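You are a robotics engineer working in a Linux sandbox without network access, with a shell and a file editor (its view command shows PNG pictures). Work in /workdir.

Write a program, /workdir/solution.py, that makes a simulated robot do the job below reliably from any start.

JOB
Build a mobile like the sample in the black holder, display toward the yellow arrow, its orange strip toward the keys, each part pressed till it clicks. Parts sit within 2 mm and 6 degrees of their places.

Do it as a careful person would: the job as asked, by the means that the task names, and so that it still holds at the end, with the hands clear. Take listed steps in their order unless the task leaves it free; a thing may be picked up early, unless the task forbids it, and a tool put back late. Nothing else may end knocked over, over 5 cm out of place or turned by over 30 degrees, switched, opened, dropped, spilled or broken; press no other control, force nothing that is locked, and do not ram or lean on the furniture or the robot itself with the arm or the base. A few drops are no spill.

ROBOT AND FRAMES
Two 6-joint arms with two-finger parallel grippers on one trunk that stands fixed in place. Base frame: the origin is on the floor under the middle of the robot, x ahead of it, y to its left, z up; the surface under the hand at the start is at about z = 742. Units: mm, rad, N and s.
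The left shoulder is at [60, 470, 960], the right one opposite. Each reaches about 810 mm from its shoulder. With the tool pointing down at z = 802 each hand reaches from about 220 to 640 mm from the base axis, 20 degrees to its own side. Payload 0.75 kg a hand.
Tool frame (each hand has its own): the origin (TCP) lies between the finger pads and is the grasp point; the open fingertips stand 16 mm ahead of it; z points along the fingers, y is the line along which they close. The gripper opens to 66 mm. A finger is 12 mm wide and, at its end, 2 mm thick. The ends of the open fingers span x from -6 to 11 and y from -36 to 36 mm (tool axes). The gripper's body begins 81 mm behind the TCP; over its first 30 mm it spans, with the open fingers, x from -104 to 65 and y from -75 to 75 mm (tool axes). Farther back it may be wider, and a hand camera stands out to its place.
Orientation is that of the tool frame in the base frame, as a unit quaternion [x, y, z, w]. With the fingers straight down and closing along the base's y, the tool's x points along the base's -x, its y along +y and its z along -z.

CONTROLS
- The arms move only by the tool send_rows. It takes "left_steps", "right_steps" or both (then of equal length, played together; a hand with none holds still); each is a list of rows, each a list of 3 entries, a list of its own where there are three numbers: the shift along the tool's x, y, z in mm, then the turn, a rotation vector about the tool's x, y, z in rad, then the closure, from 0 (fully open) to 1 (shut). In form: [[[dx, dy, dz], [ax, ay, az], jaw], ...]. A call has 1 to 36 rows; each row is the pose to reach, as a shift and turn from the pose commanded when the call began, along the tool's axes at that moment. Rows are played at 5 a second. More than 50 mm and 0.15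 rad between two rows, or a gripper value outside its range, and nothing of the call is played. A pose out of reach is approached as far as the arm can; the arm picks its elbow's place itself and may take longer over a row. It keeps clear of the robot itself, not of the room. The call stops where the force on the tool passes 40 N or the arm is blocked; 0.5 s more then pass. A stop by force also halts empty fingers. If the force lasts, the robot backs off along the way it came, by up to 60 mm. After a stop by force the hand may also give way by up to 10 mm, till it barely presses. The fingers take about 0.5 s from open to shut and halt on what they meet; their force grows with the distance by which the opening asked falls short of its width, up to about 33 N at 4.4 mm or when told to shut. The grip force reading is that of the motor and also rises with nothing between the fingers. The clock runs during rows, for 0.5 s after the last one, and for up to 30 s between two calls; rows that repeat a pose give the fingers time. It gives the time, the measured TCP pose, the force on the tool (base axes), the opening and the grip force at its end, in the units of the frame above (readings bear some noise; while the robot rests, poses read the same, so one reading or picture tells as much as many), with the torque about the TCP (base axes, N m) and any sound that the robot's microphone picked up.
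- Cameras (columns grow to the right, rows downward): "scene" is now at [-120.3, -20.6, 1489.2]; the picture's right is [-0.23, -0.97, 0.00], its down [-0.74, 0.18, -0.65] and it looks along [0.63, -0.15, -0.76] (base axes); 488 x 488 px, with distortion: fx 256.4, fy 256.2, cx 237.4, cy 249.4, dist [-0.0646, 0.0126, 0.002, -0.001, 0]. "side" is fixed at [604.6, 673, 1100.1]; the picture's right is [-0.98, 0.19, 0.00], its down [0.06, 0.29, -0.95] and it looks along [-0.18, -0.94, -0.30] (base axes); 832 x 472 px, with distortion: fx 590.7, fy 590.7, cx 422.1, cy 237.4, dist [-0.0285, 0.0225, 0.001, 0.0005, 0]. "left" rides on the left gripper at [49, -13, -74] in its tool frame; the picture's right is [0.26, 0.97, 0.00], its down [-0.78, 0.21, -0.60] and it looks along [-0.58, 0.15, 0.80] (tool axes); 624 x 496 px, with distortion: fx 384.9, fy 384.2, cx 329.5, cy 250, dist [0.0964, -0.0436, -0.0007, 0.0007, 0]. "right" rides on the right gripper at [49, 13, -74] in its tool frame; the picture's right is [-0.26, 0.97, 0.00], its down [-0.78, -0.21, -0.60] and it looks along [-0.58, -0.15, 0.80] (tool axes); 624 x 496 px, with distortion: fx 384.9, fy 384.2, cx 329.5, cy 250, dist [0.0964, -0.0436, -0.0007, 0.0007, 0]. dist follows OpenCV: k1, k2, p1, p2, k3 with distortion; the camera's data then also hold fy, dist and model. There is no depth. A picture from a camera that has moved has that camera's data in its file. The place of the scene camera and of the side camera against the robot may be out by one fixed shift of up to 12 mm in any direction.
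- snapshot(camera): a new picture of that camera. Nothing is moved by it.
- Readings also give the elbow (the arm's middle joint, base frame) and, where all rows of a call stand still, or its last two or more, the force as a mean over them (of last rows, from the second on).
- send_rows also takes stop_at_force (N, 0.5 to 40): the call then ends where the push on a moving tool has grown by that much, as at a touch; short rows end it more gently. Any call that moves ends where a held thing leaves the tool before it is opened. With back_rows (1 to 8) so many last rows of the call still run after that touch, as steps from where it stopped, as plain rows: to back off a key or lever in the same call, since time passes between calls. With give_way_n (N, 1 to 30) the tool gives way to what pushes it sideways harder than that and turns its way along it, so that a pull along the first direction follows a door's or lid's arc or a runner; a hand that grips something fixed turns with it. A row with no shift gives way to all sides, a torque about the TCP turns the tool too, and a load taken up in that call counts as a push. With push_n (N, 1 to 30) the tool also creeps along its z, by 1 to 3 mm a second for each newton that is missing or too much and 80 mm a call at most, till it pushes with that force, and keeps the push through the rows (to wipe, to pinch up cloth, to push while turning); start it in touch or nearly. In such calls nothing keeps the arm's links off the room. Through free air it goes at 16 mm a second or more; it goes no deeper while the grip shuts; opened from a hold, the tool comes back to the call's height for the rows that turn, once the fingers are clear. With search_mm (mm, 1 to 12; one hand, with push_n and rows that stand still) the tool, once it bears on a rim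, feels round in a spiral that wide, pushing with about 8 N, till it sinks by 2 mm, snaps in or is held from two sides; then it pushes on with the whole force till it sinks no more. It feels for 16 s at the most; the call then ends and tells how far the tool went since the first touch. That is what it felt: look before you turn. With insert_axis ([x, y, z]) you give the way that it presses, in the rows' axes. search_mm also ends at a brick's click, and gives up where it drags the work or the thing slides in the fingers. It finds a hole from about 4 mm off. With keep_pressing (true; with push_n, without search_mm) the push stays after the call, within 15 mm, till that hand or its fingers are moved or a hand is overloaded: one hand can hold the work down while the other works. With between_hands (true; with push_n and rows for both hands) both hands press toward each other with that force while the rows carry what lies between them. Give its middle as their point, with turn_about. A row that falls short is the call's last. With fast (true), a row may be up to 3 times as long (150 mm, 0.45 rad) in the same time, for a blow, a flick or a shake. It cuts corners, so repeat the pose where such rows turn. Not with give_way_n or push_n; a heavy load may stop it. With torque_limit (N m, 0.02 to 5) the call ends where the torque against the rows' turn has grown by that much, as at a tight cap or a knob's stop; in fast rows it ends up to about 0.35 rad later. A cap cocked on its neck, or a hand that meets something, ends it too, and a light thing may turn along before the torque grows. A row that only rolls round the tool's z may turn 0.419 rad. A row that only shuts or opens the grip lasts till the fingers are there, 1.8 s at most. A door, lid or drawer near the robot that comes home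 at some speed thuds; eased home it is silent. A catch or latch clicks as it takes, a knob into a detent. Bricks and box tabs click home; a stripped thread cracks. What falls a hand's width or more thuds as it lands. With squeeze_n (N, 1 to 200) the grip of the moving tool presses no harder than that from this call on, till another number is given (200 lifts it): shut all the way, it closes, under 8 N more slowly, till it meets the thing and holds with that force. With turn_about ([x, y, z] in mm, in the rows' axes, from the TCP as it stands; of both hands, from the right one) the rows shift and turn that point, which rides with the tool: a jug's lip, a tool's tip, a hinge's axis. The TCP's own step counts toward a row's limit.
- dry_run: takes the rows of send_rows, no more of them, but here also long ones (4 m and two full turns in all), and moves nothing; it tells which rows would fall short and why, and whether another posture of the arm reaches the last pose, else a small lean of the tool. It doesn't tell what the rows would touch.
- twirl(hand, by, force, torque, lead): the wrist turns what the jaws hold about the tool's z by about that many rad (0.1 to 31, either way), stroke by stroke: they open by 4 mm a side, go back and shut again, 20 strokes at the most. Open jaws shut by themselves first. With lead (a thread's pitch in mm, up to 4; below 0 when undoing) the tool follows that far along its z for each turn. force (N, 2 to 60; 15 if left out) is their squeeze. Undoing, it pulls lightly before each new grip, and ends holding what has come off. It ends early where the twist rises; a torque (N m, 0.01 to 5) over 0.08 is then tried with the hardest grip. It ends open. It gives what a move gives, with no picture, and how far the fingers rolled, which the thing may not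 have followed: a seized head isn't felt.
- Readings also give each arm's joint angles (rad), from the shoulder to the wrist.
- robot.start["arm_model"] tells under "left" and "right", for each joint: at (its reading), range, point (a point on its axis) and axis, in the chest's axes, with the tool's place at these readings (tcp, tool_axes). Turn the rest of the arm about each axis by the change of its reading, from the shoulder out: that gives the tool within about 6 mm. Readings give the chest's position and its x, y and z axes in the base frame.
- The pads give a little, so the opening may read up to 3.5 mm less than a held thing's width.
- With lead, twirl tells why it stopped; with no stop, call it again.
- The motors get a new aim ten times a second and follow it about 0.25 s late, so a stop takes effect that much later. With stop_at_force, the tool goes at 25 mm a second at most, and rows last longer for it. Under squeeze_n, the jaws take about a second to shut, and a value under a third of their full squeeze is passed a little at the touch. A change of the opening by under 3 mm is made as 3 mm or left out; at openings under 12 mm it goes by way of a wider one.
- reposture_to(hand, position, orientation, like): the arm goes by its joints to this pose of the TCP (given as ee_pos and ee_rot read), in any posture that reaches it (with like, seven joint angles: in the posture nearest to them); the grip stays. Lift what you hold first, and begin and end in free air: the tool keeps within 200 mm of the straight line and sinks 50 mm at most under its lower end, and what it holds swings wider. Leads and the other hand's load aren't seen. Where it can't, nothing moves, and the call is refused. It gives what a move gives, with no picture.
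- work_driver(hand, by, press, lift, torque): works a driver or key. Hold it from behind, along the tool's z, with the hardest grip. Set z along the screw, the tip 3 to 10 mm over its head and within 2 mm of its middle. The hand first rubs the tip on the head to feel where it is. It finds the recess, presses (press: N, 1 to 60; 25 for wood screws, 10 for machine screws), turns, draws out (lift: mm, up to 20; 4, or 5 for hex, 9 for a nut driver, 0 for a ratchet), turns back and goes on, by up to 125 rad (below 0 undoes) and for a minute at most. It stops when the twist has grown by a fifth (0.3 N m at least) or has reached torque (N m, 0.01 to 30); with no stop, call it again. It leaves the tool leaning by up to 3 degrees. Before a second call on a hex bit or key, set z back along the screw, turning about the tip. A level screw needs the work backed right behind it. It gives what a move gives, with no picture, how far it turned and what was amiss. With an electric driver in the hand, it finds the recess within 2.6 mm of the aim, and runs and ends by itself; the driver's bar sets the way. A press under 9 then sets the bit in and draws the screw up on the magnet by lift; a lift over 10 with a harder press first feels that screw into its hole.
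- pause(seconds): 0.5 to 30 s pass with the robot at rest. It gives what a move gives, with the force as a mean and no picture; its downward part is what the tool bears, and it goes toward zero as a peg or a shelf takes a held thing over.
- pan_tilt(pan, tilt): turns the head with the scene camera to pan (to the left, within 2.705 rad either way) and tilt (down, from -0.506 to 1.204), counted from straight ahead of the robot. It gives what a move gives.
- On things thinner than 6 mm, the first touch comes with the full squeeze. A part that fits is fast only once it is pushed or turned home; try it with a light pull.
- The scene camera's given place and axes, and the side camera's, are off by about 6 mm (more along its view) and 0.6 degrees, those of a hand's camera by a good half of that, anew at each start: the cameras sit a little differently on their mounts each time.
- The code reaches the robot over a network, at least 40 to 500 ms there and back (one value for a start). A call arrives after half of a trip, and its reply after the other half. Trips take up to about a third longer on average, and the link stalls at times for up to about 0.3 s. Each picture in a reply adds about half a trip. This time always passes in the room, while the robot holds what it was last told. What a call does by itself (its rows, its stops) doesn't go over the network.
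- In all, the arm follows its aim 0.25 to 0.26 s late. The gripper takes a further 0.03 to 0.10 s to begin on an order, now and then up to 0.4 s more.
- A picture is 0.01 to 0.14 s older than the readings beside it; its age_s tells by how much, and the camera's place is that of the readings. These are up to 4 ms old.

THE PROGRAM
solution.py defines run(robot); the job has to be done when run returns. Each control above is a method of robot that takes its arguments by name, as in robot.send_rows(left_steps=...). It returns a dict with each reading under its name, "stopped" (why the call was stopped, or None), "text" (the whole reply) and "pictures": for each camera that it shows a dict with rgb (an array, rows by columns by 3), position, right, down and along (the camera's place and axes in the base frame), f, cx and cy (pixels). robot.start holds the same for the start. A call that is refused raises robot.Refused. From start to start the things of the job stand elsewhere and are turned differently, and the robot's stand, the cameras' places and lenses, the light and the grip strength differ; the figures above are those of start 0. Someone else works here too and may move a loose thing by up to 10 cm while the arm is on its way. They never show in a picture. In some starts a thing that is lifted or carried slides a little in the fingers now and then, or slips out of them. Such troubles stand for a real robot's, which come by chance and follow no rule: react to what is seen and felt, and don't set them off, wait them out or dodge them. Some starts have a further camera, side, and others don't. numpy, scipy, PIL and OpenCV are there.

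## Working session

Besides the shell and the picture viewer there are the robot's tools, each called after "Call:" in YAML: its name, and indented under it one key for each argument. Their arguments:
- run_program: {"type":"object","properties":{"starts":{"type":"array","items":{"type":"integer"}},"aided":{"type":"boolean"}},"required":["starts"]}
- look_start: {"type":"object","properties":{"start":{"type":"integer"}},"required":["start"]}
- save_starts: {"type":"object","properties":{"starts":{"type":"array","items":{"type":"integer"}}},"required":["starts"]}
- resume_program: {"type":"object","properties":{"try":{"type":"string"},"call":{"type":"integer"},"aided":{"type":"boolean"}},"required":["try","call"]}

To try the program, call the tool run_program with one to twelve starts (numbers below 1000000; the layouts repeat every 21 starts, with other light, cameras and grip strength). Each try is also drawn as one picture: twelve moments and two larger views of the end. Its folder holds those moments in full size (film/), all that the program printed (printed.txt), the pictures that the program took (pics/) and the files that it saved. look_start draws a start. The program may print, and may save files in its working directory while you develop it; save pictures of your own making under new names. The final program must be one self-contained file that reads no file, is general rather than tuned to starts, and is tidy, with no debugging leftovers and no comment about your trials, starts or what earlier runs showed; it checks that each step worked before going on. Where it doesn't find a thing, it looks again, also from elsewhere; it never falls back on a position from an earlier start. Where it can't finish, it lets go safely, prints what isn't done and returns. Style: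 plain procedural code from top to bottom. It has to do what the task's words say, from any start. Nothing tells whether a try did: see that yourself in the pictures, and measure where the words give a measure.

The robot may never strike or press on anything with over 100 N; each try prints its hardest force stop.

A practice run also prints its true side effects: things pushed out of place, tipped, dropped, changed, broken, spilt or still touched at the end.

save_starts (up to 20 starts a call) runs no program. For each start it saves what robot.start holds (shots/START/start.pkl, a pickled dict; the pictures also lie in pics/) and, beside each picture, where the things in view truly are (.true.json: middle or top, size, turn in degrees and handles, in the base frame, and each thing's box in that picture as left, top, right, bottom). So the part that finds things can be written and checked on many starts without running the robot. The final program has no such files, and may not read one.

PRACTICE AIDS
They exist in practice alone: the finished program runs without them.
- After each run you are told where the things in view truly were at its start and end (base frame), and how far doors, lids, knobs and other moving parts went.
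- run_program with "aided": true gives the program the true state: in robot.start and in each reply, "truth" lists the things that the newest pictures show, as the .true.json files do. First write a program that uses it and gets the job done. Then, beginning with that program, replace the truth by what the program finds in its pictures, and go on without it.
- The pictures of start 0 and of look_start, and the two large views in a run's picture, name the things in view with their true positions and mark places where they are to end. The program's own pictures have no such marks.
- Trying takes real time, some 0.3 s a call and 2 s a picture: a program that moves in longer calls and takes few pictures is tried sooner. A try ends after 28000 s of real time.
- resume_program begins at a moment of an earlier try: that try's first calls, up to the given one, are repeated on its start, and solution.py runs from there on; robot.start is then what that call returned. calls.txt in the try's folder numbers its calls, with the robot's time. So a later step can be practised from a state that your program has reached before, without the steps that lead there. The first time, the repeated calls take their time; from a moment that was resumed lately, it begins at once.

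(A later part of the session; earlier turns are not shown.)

View /workdir/tmp/a.png

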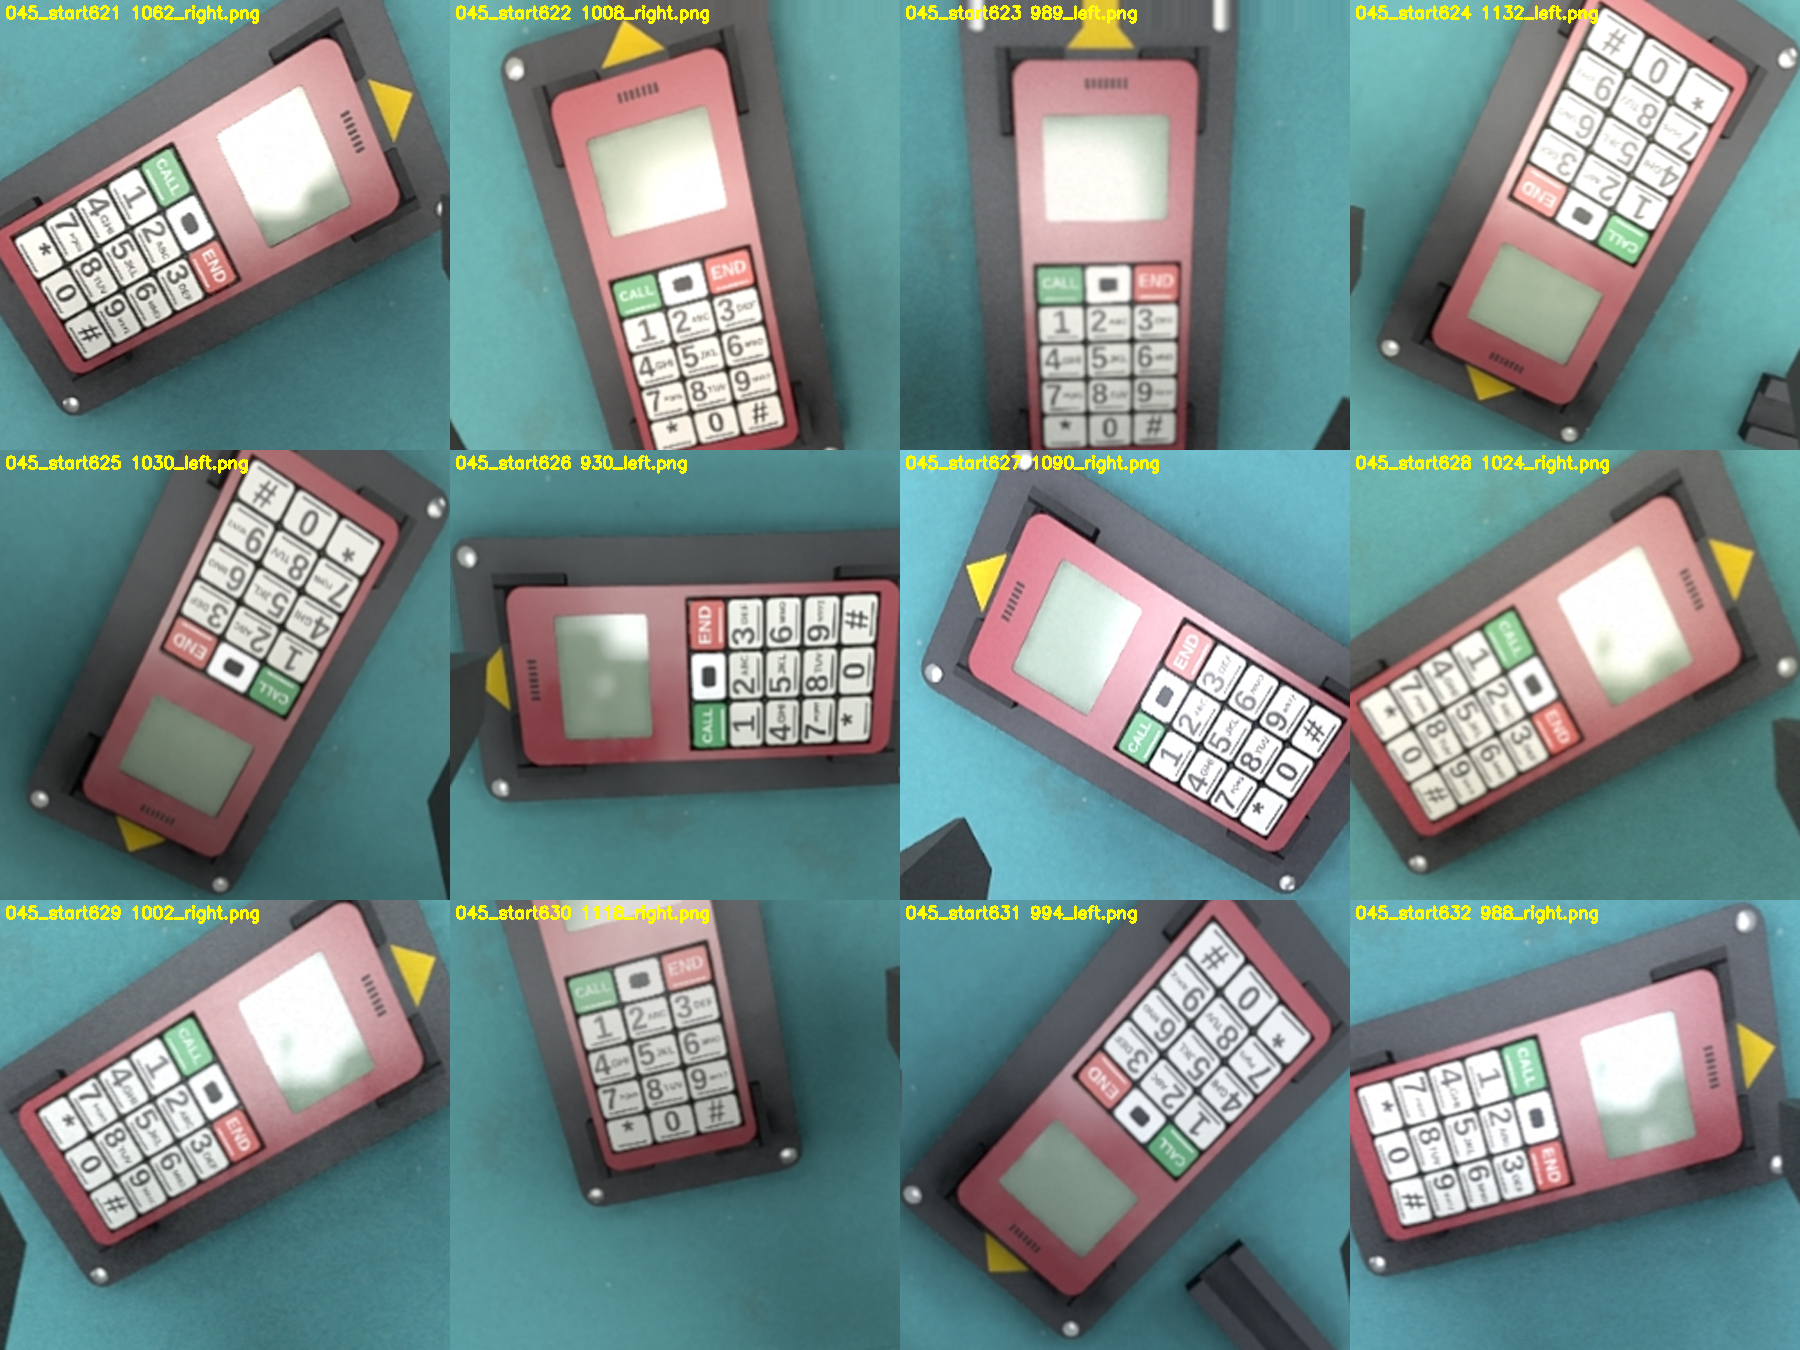

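Call:
run_program:
  starts: [633,634,635,636,637,638,639,640,641,642,643,644]
  aided: false

```text
start 633: the program ran to its end; ended at 1735 s after 1024 calls; force stops 0; side effects: none; picture: runs/046_start633/film.png
truly, at the start (base frame, mm): keypad phone body middle [273.0, 49.0, 749.0], turned -29.0 degrees; small display middle [429.0, 181.0, 755.0], turned -79.0 degrees; call keycap middle [415.0, -85.0, 745.0], turned -59.0 degrees; end keycap middle [325.0, -49.0, 745.0], turned -16.0 degrees; one keycap middle [539.0, 38.0, 745.0], turned 74.0 degrees; two keycap middle [296.0, -67.0, 745.0], turned -39.0 degrees; three keycap middle [559.0, -143.0, 745.0], turned 60.0 degrees; four keycap middle [540.0, -330.0, 745.0], turned 51.0 degrees; five keycap middle [607.0, -256.0, 745.0], turned -57.0 degrees; six keycap middle [588.0, 15.0, 745.0], turned -107.0 degrees; seven keycap middle [679.0, -134.0, 745.0], turned -9.0 degrees; eight keycap middle [389.0, -104.0, 745.0], turned -77.0 degrees; nine keycap middle [465.0, -225.0, 745.0], turned 127.0 degrees; star keycap middle [535.0, -240.0, 745.0], turned 44.0 degrees; zero keycap middle [515.0, -67.0, 745.0], turned -102.0 degrees; hash keycap middle [520.0, -151.0, 745.0], turned -29.0 degrees
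truly, at the end (base frame, mm): keypad phone body middle [431.0, 36.0, 763.0], turned -45.0 degrees; small display middle [455.0, 60.0, 765.0], turned -45.0 degrees; call keycap middle [419.0, 47.0, 767.0], turned -45.0 degrees; end keycap middle [443.0, 24.0, 767.0], turned -45.0 degrees; one keycap middle [410.0, 38.0, 767.0], turned -46.0 degrees; two keycap middle [422.0, 26.0, 767.0], turned -45.0 degrees; three keycap middle [434.0, 15.0, 767.0], turned -46.0 degrees; four keycap middle [401.0, 29.0, 767.0], turned -45.0 degrees; five keycap middle [413.0, 17.0, 767.0], turned -44.0 degrees; six keycap middle [424.0, 6.0, 767.0], turned -44.0 degrees; seven keycap middle [392.0, 20.0, 767.0], turned -45.0 degrees; eight keycap middle [404.0, 8.0, 767.0], turned -45.0 degrees; nine keycap middle [415.0, -4.0, 767.0], turned -44.0 degrees; star keycap middle [383.0, 11.0, 767.0], turned -45.0 degrees; zero keycap middle [394.0, -1.0, 767.0], turned -45.0 degrees; hash keycap middle [406.0, -13.0, 767.0], turned -45.0 degrees

start 634: the program ran to its end; ended at 1702 s after 933 calls; force stops 0; side effects: none; picture: runs/046_start634/film.png
truly, at the start (base frame, mm): keypad phone body middle [269.0, 134.0, 749.0], turned -43.0 degrees; small display middle [371.0, 256.0, 755.0], turned -51.0 degrees; call keycap middle [572.0, 116.0, 745.0], turned -113.0 degrees; end keycap middle [501.0, 68.0, 745.0], turned 15.0 degrees; one keycap middle [622.0, -193.0, 745.0], turned -37.0 degrees; two keycap middle [653.0, 175.0, 745.0], turned -36.0 degrees; three keycap middle [426.0, -56.0, 745.0], turned 174.0 degrees; four keycap middle [540.0, -187.0, 745.0], turned 99.0 degrees; five keycap middle [358.0, -41.0, 745.0], turned 69.0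 degrees; six keycap middle [477.0, -82.0, 745.0], turned -49.0 degrees; seven keycap middle [469.0, -29.0, 745.0], turned 45.0 degrees; eight keycap middle [632.0, 30.0, 745.0], turned -42.0 degrees; nine keycap middle [457.0, 247.0, 745.0], turned -100.0 degrees; star keycap middle [613.0, -62.0, 745.0], turned -153.0 degrees; zero keycap middle [323.0, 25.0, 745.0], turned 97.0 degrees; hash keycap middle [454.0, -180.0, 745.0], turned -31.0 degrees
truly, at the end (base frame, mm): keypad phone body middle [432.0, 106.0, 763.0], turned -45.0 degrees; small display middle [456.0, 130.0, 765.0], turned -45.0 degrees; call keycap middle [420.0, 118.0, 767.0], turned -45.0 degrees; end keycap middle [444.0, 94.0, 767.0], turned -45.0 degrees; one keycap middle [411.0, 109.0, 767.0], turned -43.0 degrees; two keycap middle [423.0, 97.0, 767.0], turned -46.0 degrees; three keycap middle [434.0, 85.0, 767.0], turned -46.0 degrees; four keycap middle [402.0, 99.0, 767.0], turned -45.0 degrees; five keycap middle [413.0, 88.0, 767.0], turned -44.0 degrees; six keycap middle [425.0, 76.0, 767.0], turned -45.0 degrees; seven keycap middle [393.0, 90.0, 767.0], turned -45.0 degrees; eight keycap middle [404.0, 79.0, 767.0], turned -44.0 degrees; nine keycap middle [416.0, 67.0, 767.0], turned -45.0 degrees; star keycap middle [383.0, 81.0, 767.0], turned -45.0 degrees; zero keycap middle [395.0, 69.0, 767.0], turned -45.0 degrees; hash keycap middle [407.0, 58.0, 767.0], turned -45.0 degrees

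start 635: the program ran to its end; ended at 2110 s after 981 calls; force stops 0; side effects: none; picture: runs/046_start635/film.png
truly, at the start (base frame, mm): keypad phone body middle [421.0, 103.0, 749.0], turned -80.0 degrees; small display middle [634.0, 69.0, 755.0], turned -87.0 degrees; call keycap middle [440.0, -361.0, 745.0], turned 55.0 degrees; end keycap middle [594.0, -162.0, 745.0], turned -140.0 degrees; one keycap middle [548.0, -413.0, 745.0], turned -82.0 degrees; two keycap middle [343.0, -188.0, 745.0], turned -95.0 degrees; three keycap middle [542.0, -99.0, 745.0], turned -21.0 degrees; four keycap middle [386.0, -119.0, 745.0], turned -105.0 degrees; five keycap middle [528.0, -251.0, 745.0], turned -38.0 degrees; six keycap middle [593.0, -226.0, 745.0], turned -142.0 degrees; seven keycap middle [324.0, -152.0, 745.0], turned 34.0 degrees; eight keycap middle [612.0, -91.0, 745.0], turned 150.0 degrees; nine keycap middle [348.0, 12.0, 745.0], turned -21.0 degrees; star keycap middle [464.0, -238.0, 745.0], turned 100.0 degrees; zero keycap middle [553.0, 69.0, 745.0], turned -143.0 degrees; hash keycap middle [458.0, -113.0, 745.0], turned 125.0 degrees
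truly, at the end (base frame, mm): keypad phone body middle [480.0, -30.0, 763.0], turned -90.0 degrees; small display middle [514.0, -30.0, 765.0], turned -90.0 degrees; call keycap middle [480.0, -14.0, 767.0], turned -90.0 degrees; end keycap middle [480.0, -47.0, 767.0], turned -90.0 degrees; one keycap middle [467.0, -14.0, 767.0], turned -89.0 degrees; two keycap middle [467.0, -30.0, 767.0], turned -90.0 degrees; three keycap middle [467.0, -47.0, 767.0], turned -89.0 degrees; four keycap middle [454.0, -14.0, 767.0], turned -89.0 degrees; five keycap middle [454.0, -30.0, 767.0], turned -92.0 degrees; six keycap middle [454.0, -47.0, 767.0], turned -90.0 degrees; seven keycap middle [441.0, -14.0, 767.0], turned -90.0 degrees; eight keycap middle [441.0, -30.0, 767.0], turned -90.0 degrees; nine keycap middle [441.0, -47.0, 767.0], turned -90.0 degrees; star keycap middle [428.0, -14.0, 767.0], turned -90.0 degrees; zero keycap middle [428.0, -30.0, 767.0], turned -90.0 degrees; hash keycap middle [428.0, -47.0, 767.0], turned -90.0 degrees
display: the display slipped out of the fingers

start 636: the program ran to its end; ended at 1671 s after 986 calls; force stops 0; side effects: none; picture: runs/046_start636/film.png
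truly, at the start (base frame, mm): keypad phone body middle [368.0, 104.0, 749.0], turned -89.0 degrees; small display middle [525.0, 101.0, 755.0], turned -96.0 degrees; call keycap middle [565.0, -113.0, 745.0], turned 112.0 degrees; end keycap middle [303.0, -18.0, 745.0], turned -9.0 degrees; one keycap middle [382.0, -385.0, 745.0], turned 55.0 degrees; two keycap middle [419.0, -255.0, 745.0], turned 48.0 degrees; three keycap middle [325.0, -228.0, 745.0], turned 166.0 degrees; four keycap middle [369.0, -315.0, 745.0], turned 25.0 degrees; five keycap middle [604.0, -124.0, 745.0], turned -140.0 degrees; six keycap middle [466.0, -207.0, 745.0], turned 30.0 degrees; seven keycap middle [504.0, -166.0, 745.0], turned -150.0 degrees; eight keycap middle [522.0, -300.0, 745.0], turned -128.0 degrees; nine keycap middle [340.0, -38.0, 745.0], turned -81.0 degrees; star keycap middle [641.0, -324.0, 745.0], turned 1.0 degrees; zero keycap middle [404.0, -115.0, 745.0], turned -48.0 degrees; hash keycap middle [302.0, -160.0, 745.0], turned 56.0 degrees
truly, at the end (base frame, mm): keypad phone body middle [480.0, -30.0, 763.0], turned -90.0 degrees; small display middle [514.0, -30.0, 765.0], turned -90.0 degrees; call keycap middle [480.0, -13.0, 767.0], turned -92.0 degrees; end keycap middle [480.0, -46.0, 767.0], turned -90.0 degrees; one keycap middle [467.0, -13.0, 767.0], turned -89.0 degrees; two keycap middle [467.0, -30.0, 767.0], turned -90.0 degrees; three keycap middle [467.0, -46.0, 767.0], turned -91.0 degrees; four keycap middle [454.0, -13.0, 767.0], turned -90.0 degrees; five keycap middle [454.0, -30.0, 767.0], turned -90.0 degrees; six keycap middle [454.0, -46.0, 767.0], turned -90.0 degrees; seven keycap middle [441.0, -13.0, 767.0], turned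 -90.0 degrees; eight keycap middle [441.0, -30.0, 767.0], turned -90.0 degrees; nine keycap middle [441.0, -46.0, 767.0], turned -89.0 degrees; star keycap middle [428.0, -13.0, 767.0], turned -90.0 degrees; zero keycap middle [428.0, -30.0, 767.0], turned -90.0 degrees; hash keycap middle [428.0, -46.0, 767.0], turned -90.0 degrees
1: the 1 slipped out of the fingers

start 637: the program ran to its end; ended at 1479 s after 874 calls; force stops 0; side effects: none; picture: runs/046_start637/film.png
truly, at the start (base frame, mm): keypad phone body middle [376.0, 62.0, 749.0], turned -80.0 degrees; small display middle [560.0, 117.0, 755.0], turned -108.0 degrees; call keycap middle [484.0, -251.0, 745.0], turned -127.0 degrees; end keycap middle [527.0, -288.0, 745.0], turned -68.0 degrees; one keycap middle [580.0, -424.0, 745.0], turned 33.0 degrees; two keycap middle [549.0, -240.0, 745.0], turned -85.0 degrees; three keycap middle [297.0, -28.0, 745.0], turned 152.0 degrees; four keycap middle [411.0, -114.0, 745.0], turned -160.0 degrees; five keycap middle [351.0, -185.0, 745.0], turned 15.0 degrees; six keycap middle [480.0, -126.0, 745.0], turned -73.0 degrees; seven keycap middle [392.0, -152.0, 745.0], turned 97.0 degrees; eight keycap middle [487.0, -340.0, 745.0], turned 46.0 degrees; nine keycap middle [407.0, -262.0, 745.0], turned -76.0 degrees; star keycap middle [364.0, -62.0, 745.0], turned 17.0 degrees; zero keycap middle [336.0, -360.0, 745.0], turned -50.0 degrees; hash keycap middle [579.0, -166.0, 745.0], turned -146.0 degrees
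truly, at the end (base frame, mm): keypad phone body middle [480.0, -30.0, 763.0], turned -90.0 degrees; small display middle [514.0, -30.0, 765.0], turned -90.0 degrees; call keycap middle [480.0, -13.0, 767.0], turned -89.0 degrees; end keycap middle [480.0, -46.0, 767.0], turned -89.0 degrees; one keycap middle [467.0, -13.0, 767.0], turned -89.0 degrees; two keycap middle [467.0, -30.0, 767.0], turned -90.0 degrees; three keycap middle [467.0, -46.0, 767.0], turned -90.0 degrees; four keycap middle [454.0, -13.0, 767.0], turned -90.0 degrees; five keycap middle [454.0, -30.0, 767.0], turned -91.0 degrees; six keycap middle [454.0, -46.0, 767.0], turned -90.0 degrees; seven keycap middle [441.0, -13.0, 767.0], turned -90.0 degrees; eight keycap middle [441.0, -30.0, 767.0], turned -90.0 degrees; nine keycap middle [441.0, -46.0, 767.0], turned -90.0 degrees; star keycap middle [428.0, -13.0, 767.0], turned -90.0 degrees; zero keycap middle [428.0, -30.0, 767.0], turned -90.0 degrees; hash keycap middle [428.0, -46.0, 767.0], turned -90.0 degrees

start 638: the program ran to its end; ended at 1928 s after 1016 calls; force stops 0; side effects: none; picture: runs/046_start638/film.png
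truly, at the start (base frame, mm): keypad phone body middle [379.0, 112.0, 749.0], turned -108.0 degrees; small display middle [531.0, 151.0, 755.0], turned -128.0 degrees; call keycap middle [594.0, -77.0, 745.0], turned 148.0 degrees; end keycap middle [324.0, -239.0, 745.0], turned -169.0 degrees; one keycap middle [432.0, -117.0, 745.0], turned 13.0 degrees; two keycap middle [442.0, -385.0, 745.0], turned -173.0 degrees; three keycap middle [314.0, -270.0, 745.0], turned -100.0 degrees; four keycap middle [351.0, -86.0, 745.0], turned 65.0 degrees; five keycap middle [363.0, -182.0, 745.0], turned -169.0 degrees; six keycap middle [396.0, -321.0, 745.0], turned 69.0 degrees; seven keycap middle [494.0, -167.0, 745.0], turned -143.0 degrees; eight keycap middle [479.0, -206.0, 745.0], turned 76.0 degrees; nine keycap middle [475.0, -416.0, 745.0], turned -117.0 degrees; star keycap middle [335.0, -37.0, 745.0], turned 63.0 degrees; zero keycap middle [346.0, -397.0, 745.0], turned 107.0 degrees; hash keycap middle [297.0, -162.0, 745.0], turned 124.0 degrees
truly, at the end (base frame, mm): keypad phone body middle [480.0, -30.0, 763.0], turned -90.0 degrees; small display middle [514.0, -30.0, 765.0], turned -89.0 degrees; call keycap middle [480.0, -14.0, 767.0], turned -90.0 degrees; end keycap middle [480.0, -47.0, 767.0], turned -90.0 degrees; one keycap middle [467.0, -14.0, 767.0], turned -90.0 degrees; two keycap middle [467.0, -30.0, 767.0], turned -90.0 degrees; three keycap middle [467.0, -47.0, 767.0], turned -90.0 degrees; four keycap middle [454.0, -14.0, 767.0], turned -90.0 degrees; five keycap middle [454.0, -30.0, 767.0], turned -90.0 degrees; six keycap middle [454.0, -47.0, 767.0], turned -90.0 degrees; seven keycap middle [441.0, -14.0, 767.0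], turned -89.0 degrees; eight keycap middle [441.0, -30.0, 767.0], turned -90.0 degrees; nine keycap middle [441.0, -47.0, 767.0], turned -89.0 degrees; star keycap middle [428.0, -14.0, 767.0], turned -90.0 degrees; zero keycap middle [428.0, -30.0, 767.0], turned -90.0 degrees; hash keycap middle [428.0, -47.0, 767.0], turned -90.0 degrees

start 639: the program ran to its end; ended at 1695 s after 999 calls; force stops 0; side effects: none; picture: runs/046_start639/film.png
truly, at the start (base frame, mm): keypad phone body middle [372.0, 111.0, 749.0], turned -86.0 degrees; small display middle [530.0, 147.0, 755.0], turned -81.0 degrees; call keycap middle [486.0, -126.0, 745.0], turned 3.0 degrees; end keycap middle [522.0, -209.0, 745.0], turned -36.0 degrees; one keycap middle [518.0, -138.0, 745.0], turned 145.0 degrees; two keycap middle [569.0, 38.0, 745.0], turned 118.0 degrees; three keycap middle [419.0, 44.0, 745.0], turned -45.0 degrees; four keycap middle [352.0, -231.0, 745.0], turned -118.0 degrees; five keycap middle [538.0, -315.0, 745.0], turned 63.0 degrees; six keycap middle [611.0, -334.0, 745.0], turned -64.0 degrees; seven keycap middle [365.0, -49.0, 745.0], turned 115.0 degrees; eight keycap middle [581.0, -68.0, 745.0], turned 66.0 degrees; nine keycap middle [424.0, -229.0, 745.0], turned -130.0 degrees; star keycap middle [575.0, -193.0, 745.0], turned 172.0 degrees; zero keycap middle [481.0, -246.0, 745.0], turned -104.0 degrees; hash keycap middle [363.0, 38.0, 745.0], turned 5.0 degrees
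truly, at the end (base frame, mm): keypad phone body middle [480.0, -30.0, 763.0], turned -90.0 degrees; small display middle [514.0, -30.0, 765.0], turned -90.0 degrees; call keycap middle [480.0, -13.0, 767.0], turned -90.0 degrees; end keycap middle [480.0, -47.0, 767.0], turned -90.0 degrees; one keycap middle [467.0, -13.0, 767.0], turned -90.0 degrees; two keycap middle [467.0, -30.0, 767.0], turned -90.0 degrees; three keycap middle [467.0, -47.0, 767.0], turned -90.0 degrees; four keycap middle [454.0, -13.0, 767.0], turned -91.0 degrees; five keycap middle [454.0, -30.0, 767.0], turned -91.0 degrees; six keycap middle [454.0, -47.0, 767.0], turned -90.0 degrees; seven keycap middle [441.0, -13.0, 767.0], turned -90.0 degrees; eight keycap middle [441.0, -30.0, 767.0], turned -90.0 degrees; nine keycap middle [441.0, -47.0, 767.0], turned -90.0 degrees; star keycap middle [428.0, -13.0, 767.0], turned -91.0 degrees; zero keycap middle [428.0, -30.0, 767.0], turned -90.0 degrees; hash keycap middle [428.0, -47.0, 767.0], turned -90.0 degrees

start 640: the program ran to its end; ended at 1598 s after 923 calls; force stops 0; side effects: none; picture: runs/046_start640/film.png
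truly, at the start (base frame, mm): keypad phone body middle [364.0, 93.0, 749.0], turned -83.0 degrees; small display middle [471.0, 94.0, 755.0], turned -93.0 degrees; call keycap middle [297.0, 9.0, 745.0], turned -45.0 degrees; end keycap middle [587.0, -251.0, 745.0], turned 167.0 degrees; one keycap middle [431.0, -150.0, 745.0], turned 158.0 degrees; two keycap middle [536.0, -137.0, 745.0], turned 81.0 degrees; three keycap middle [406.0, -111.0, 745.0], turned 51.0 degrees; four keycap middle [461.0, -326.0, 745.0], turned -179.0 degrees; five keycap middle [372.0, -291.0, 745.0], turned -10.0 degrees; six keycap middle [420.0, -356.0, 745.0], turned 50.0 degrees; seven keycap middle [342.0, -132.0, 745.0], turned 122.0 degrees; eight keycap middle [466.0, -104.0, 745.0], turned 23.0 degrees; nine keycap middle [467.0, -154.0, 745.0], turned -147.0 degrees; star keycap middle [477.0, -269.0, 745.0], turned 90.0 degrees; zero keycap middle [332.0, -89.0, 745.0], turned -57.0 degrees; hash keycap middle [591.0, -128.0, 745.0], turned 161.0 degrees
truly, at the end (base frame, mm): keypad phone body middle [480.0, -30.0, 763.0], turned -90.0 degrees; small display middle [514.0, -30.0, 765.0], turned -90.0 degrees; call keycap middle [480.0, -14.0, 767.0], turned -90.0 degrees; end keycap middle [480.0, -47.0, 767.0], turned -90.0 degrees; one keycap middle [467.0, -14.0, 767.0], turned -89.0 degrees; two keycap middle [467.0, -30.0, 767.0], turned -88.0 degrees; three keycap middle [467.0, -47.0, 767.0], turned -90.0 degrees; four keycap middle [454.0, -14.0, 767.0], turned -90.0 degrees; five keycap middle [454.0, -30.0, 767.0], turned -90.0 degrees; six keycap middle [454.0, -47.0, 767.0], turned -90.0 degrees; seven keycap middle [441.0, -14.0, 767.0], turned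 -90.0 degrees; eight keycap middle [441.0, -30.0, 767.0], turned -89.0 degrees; nine keycap middle [441.0, -47.0, 767.0], turned -89.0 degrees; star keycap middle [428.0, -14.0, 767.0], turned -89.0 degrees; zero keycap middle [428.0, -30.0, 767.0], turned -91.0 degrees; hash keycap middle [428.0, -47.0, 767.0], turned -90.0 degrees
body: the body slipped out of the fingers

start 641: the program ran to its end; ended at 2061 s after 1068 calls; force stops 0; side effects: none; picture: runs/046_start641/film.png
truly, at the start (base frame, mm): keypad phone body middle [430.0, 91.0, 749.0], turned 74.0 degrees; small display middle [551.0, 118.0, 755.0], turned -67.0 degrees; call keycap middle [447.0, -106.0, 745.0], turned 61.0 degrees; end keycap middle [410.0, -134.0, 745.0], turned -49.0 degrees; one keycap middle [460.0, -291.0, 745.0], turned -178.0 degrees; two keycap middle [584.0, -299.0, 745.0], turned -27.0 degrees; three keycap middle [619.0, 83.0, 745.0], turned 60.0 degrees; four keycap middle [506.0, -107.0, 745.0], turned 118.0 degrees; five keycap middle [381.0, -250.0, 745.0], turned 62.0 degrees; six keycap middle [641.0, -272.0, 745.0], turned 77.0 degrees; seven keycap middle [584.0, -121.0, 745.0], turned -24.0 degrees; eight keycap middle [417.0, -174.0, 745.0], turned 127.0 degrees; nine keycap middle [324.0, 51.0, 745.0], turned -126.0 degrees; star keycap middle [565.0, -171.0, 745.0], turned -179.0 degrees; zero keycap middle [349.0, -298.0, 745.0], turned 79.0 degrees; hash keycap middle [413.0, -258.0, 745.0], turned -59.0 degrees
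truly, at the end (base frame, mm): keypad phone body middle [480.0, -30.0, 763.0], turned -90.0 degrees; small display middle [514.0, -30.0, 765.0], turned -90.0 degrees; call keycap middle [480.0, -14.0, 767.0], turned -91.0 degrees; end keycap middle [480.0, -47.0, 767.0], turned -90.0 degrees; one keycap middle [467.0, -14.0, 767.0], turned -90.0 degrees; two keycap middle [467.0, -30.0, 767.0], turned -89.0 degrees; three keycap middle [467.0, -47.0, 767.0], turned -90.0 degrees; four keycap middle [454.0, -14.0, 767.0], turned -90.0 degrees; five keycap middle [454.0, -30.0, 767.0], turned -89.0 degrees; six keycap middle [454.0, -47.0, 767.0], turned -89.0 degrees; seven keycap middle [441.0, -14.0, 767.0], turned -90.0 degrees; eight keycap middle [441.0, -30.0, 767.0], turned -90.0 degrees; nine keycap middle [441.0, -47.0, 767.0], turned -92.0 degrees; star keycap middle [428.0, -14.0, 767.0], turned -90.0 degrees; zero keycap middle [428.0, -30.0, 767.0], turned -89.0 degrees; hash keycap middle [428.0, -47.0, 767.0], turned -90.0 degrees

start 642: the program ran to its end; ended at 1618 s after 975 calls; force stops 0; side effects: none; picture: runs/046_start642/film.png
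truly, at the start (base frame, mm): keypad phone body middle [389.0, 84.0, 749.0], turned -89.0 degrees; small display middle [585.0, 104.0, 755.0], turned -90.0 degrees; call keycap middle [339.0, -216.0, 745.0], turned 124.0 degrees; end keycap middle [341.0, 8.0, 745.0], turned 24.0 degrees; one keycap middle [442.0, -428.0, 745.0], turned 162.0 degrees; two keycap middle [499.0, -102.0, 745.0], turned 92.0 degrees; three keycap middle [602.0, -47.0, 745.0], turned 137.0 degrees; four keycap middle [441.0, -387.0, 745.0], turned -162.0 degrees; five keycap middle [511.0, -170.0, 745.0], turned 28.0 degrees; six keycap middle [446.0, -146.0, 745.0], turned -144.0 degrees; seven keycap middle [450.0, -293.0, 745.0], turned 127.0 degrees; eight keycap middle [418.0, -113.0, 745.0], turned -164.0 degrees; nine keycap middle [611.0, -164.0, 745.0], turned -168.0 degrees; star keycap middle [562.0, -164.0, 745.0], turned -6.0 degrees; zero keycap middle [339.0, -252.0, 745.0], turned 60.0 degrees; hash keycap middle [340.0, -82.0, 745.0], turned 28.0 degrees
truly, at the end (base frame, mm): keypad phone body middle [480.0, -30.0, 763.0], turned -90.0 degrees; small display middle [514.0, -30.0, 765.0], turned -90.0 degrees; call keycap middle [480.0, -14.0, 767.0], turned -90.0 degrees; end keycap middle [480.0, -47.0, 767.0], turned -90.0 degrees; one keycap middle [467.0, -14.0, 767.0], turned -92.0 degrees; two keycap middle [467.0, -30.0, 767.0], turned -90.0 degrees; three keycap middle [467.0, -47.0, 767.0], turned -91.0 degrees; four keycap middle [454.0, -14.0, 767.0], turned -90.0 degrees; five keycap middle [454.0, -30.0, 767.0], turned -90.0 degrees; six keycap middle [454.0, -47.0, 767.0], turned -90.0 degrees; seven keycap middle [441.0, -14.0, 767.0], turned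 -90.0 degrees; eight keycap middle [441.0, -30.0, 767.0], turned -89.0 degrees; nine keycap middle [441.0, -47.0, 767.0], turned -90.0 degrees; star keycap middle [428.0, -14.0, 767.0], turned -87.0 degrees; zero keycap middle [428.0, -30.0, 767.0], turned -90.0 degrees; hash keycap middle [428.0, -47.0, 767.0], turned -91.0 degrees

start 643: the program ran to its end; ended at 1902 s after 912 calls; force stops 0; side effects: none; picture: runs/046_start643/film.png
truly, at the start (base frame, mm): keypad phone body middle [311.0, -111.0, 749.0], turned -1.0 degrees; small display middle [554.0, 55.0, 755.0], turned -111.0 degrees; call keycap middle [344.0, -317.0, 745.0], turned -60.0 degrees; one keycap middle [385.0, -451.0, 745.0], turned -25.0 degrees; two keycap middle [553.0, -107.0, 745.0], turned -174.0 degrees; three keycap middle [548.0, -279.0, 745.0], turned -74.0 degrees; four keycap middle [547.0, -144.0, 745.0], turned -30.0 degrees; five keycap middle [300.0, -7.0, 745.0], turned -100.0 degrees; six keycap middle [349.0, -403.0, 745.0], turned -56.0 degrees; seven keycap middle [390.0, -227.0, 745.0], turned -151.0 degrees; eight keycap middle [496.0, 25.0, 745.0], turned -1.0 degrees; nine keycap middle [396.0, 66.0, 745.0], turned -116.0 degrees; star keycap middle [474.0, -234.0, 745.0], turned 127.0 degrees; zero keycap middle [415.0, -173.0, 745.0], turned -147.0 degrees; hash keycap middle [265.0, -17.0, 745.0], turned -179.0 degrees; red front cover middle [328.0, 159.0, 745.0], turned -105.0 degrees
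truly, at the end (base frame, mm): keypad phone body middle [430.0, -80.0, 763.0], turned -90.0 degrees; small display middle [464.0, -80.0, 765.0], turned -89.0 degrees; call keycap middle [430.0, -63.0, 767.0], turned -90.0 degrees; one keycap middle [417.0, -63.0, 767.0], turned -90.0 degrees; two keycap middle [417.0, -80.0, 767.0], turned -90.0 degrees; three keycap middle [417.0, -96.0, 767.0], turned -90.0 degrees; four keycap middle [404.0, -63.0, 767.0], turned -90.0 degrees; five keycap middle [404.0, -80.0, 767.0], turned -89.0 degrees; six keycap middle [404.0, -96.0, 767.0], turned -90.0 degrees; seven keycap middle [391.0, -63.0, 767.0], turned -90.0 degrees; eight keycap middle [391.0, -80.0, 767.0], turned -90.0 degrees; nine keycap middle [391.0, -96.0, 767.0], turned -92.0 degrees; star keycap middle [378.0, -63.0, 767.0], turned -90.0 degrees; zero keycap middle [378.0, -80.0, 767.0], turned -90.0 degrees; hash keycap middle [378.0, -96.0, 767.0], turned -90.0 degrees; red front cover middle [430.0, -80.0, 766.0], turned -89.0 degrees

start 644: the program ran to its end; ended at 2004 s after 986 calls; force stops 0; side effects: none; picture: runs/046_start644/film.png
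truly, at the start (base frame, mm): keypad phone body middle [278.0, 330.0, 749.0], turned 60.0 degrees; small display middle [370.0, 241.0, 755.0], turned -19.0 degrees; call keycap middle [526.0, 42.0, 745.0], turned 88.0 degrees; end keycap middle [494.0, -159.0, 745.0], turned -36.0 degrees; one keycap middle [573.0, -199.0, 745.0], turned -145.0 degrees; two keycap middle [389.0, -79.0, 745.0], turned -20.0 degrees; three keycap middle [409.0, 190.0, 745.0], turned 85.0 degrees; four keycap middle [573.0, -41.0, 745.0], turned 0.0 degrees; five keycap middle [425.0, -44.0, 745.0], turned -114.0 degrees; six keycap middle [493.0, 129.0, 745.0], turned -78.0 degrees; seven keycap middle [240.0, 41.0, 745.0], turned -27.0 degrees; eight keycap middle [268.0, 58.0, 745.0], turned -21.0 degrees; nine keycap middle [455.0, -133.0, 745.0], turned 175.0 degrees; star keycap middle [329.0, -72.0, 745.0], turned -22.0 degrees; zero keycap middle [235.0, -12.0, 745.0], turned 44.0 degrees; hash keycap middle [541.0, -133.0, 745.0], turned 69.0 degrees
truly, at the end (base frame, mm): keypad phone body middle [396.0, 70.0, 763.0], turned -45.0 degrees; small display middle [420.0, 95.0, 765.0], turned -45.0 degrees; call keycap middle [384.0, 82.0, 767.0], turned -45.0 degrees; end keycap middle [407.0, 59.0, 767.0], turned -45.0 degrees; one keycap middle [375.0, 73.0, 767.0], turned -45.0 degrees; two keycap middle [387.0, 61.0, 767.0], turned -45.0 degrees; three keycap middle [398.0, 50.0, 767.0], turned -46.0 degrees; four keycap middle [366.0, 64.0, 767.0], turned -42.0 degrees; five keycap middle [377.0, 52.0, 767.0], turned -45.0 degrees; six keycap middle [389.0, 40.0, 767.0], turned -45.0 degrees; seven keycap middle [356.0, 55.0, 767.0], turned -45.0 degrees; eight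 keycap middle [368.0, 43.0, 767.0], turned -44.0 degrees; nine keycap middle [380.0, 31.0, 767.0], turned -44.0 degrees; star keycap middle [347.0, 45.0, 767.0], turned -45.0 degrees; zero keycap middle [359.0, 34.0, 767.0], turned -45.0 degrees; hash keycap middle [371.0, 22.0, 767.0], turned -45.0 degrees
```

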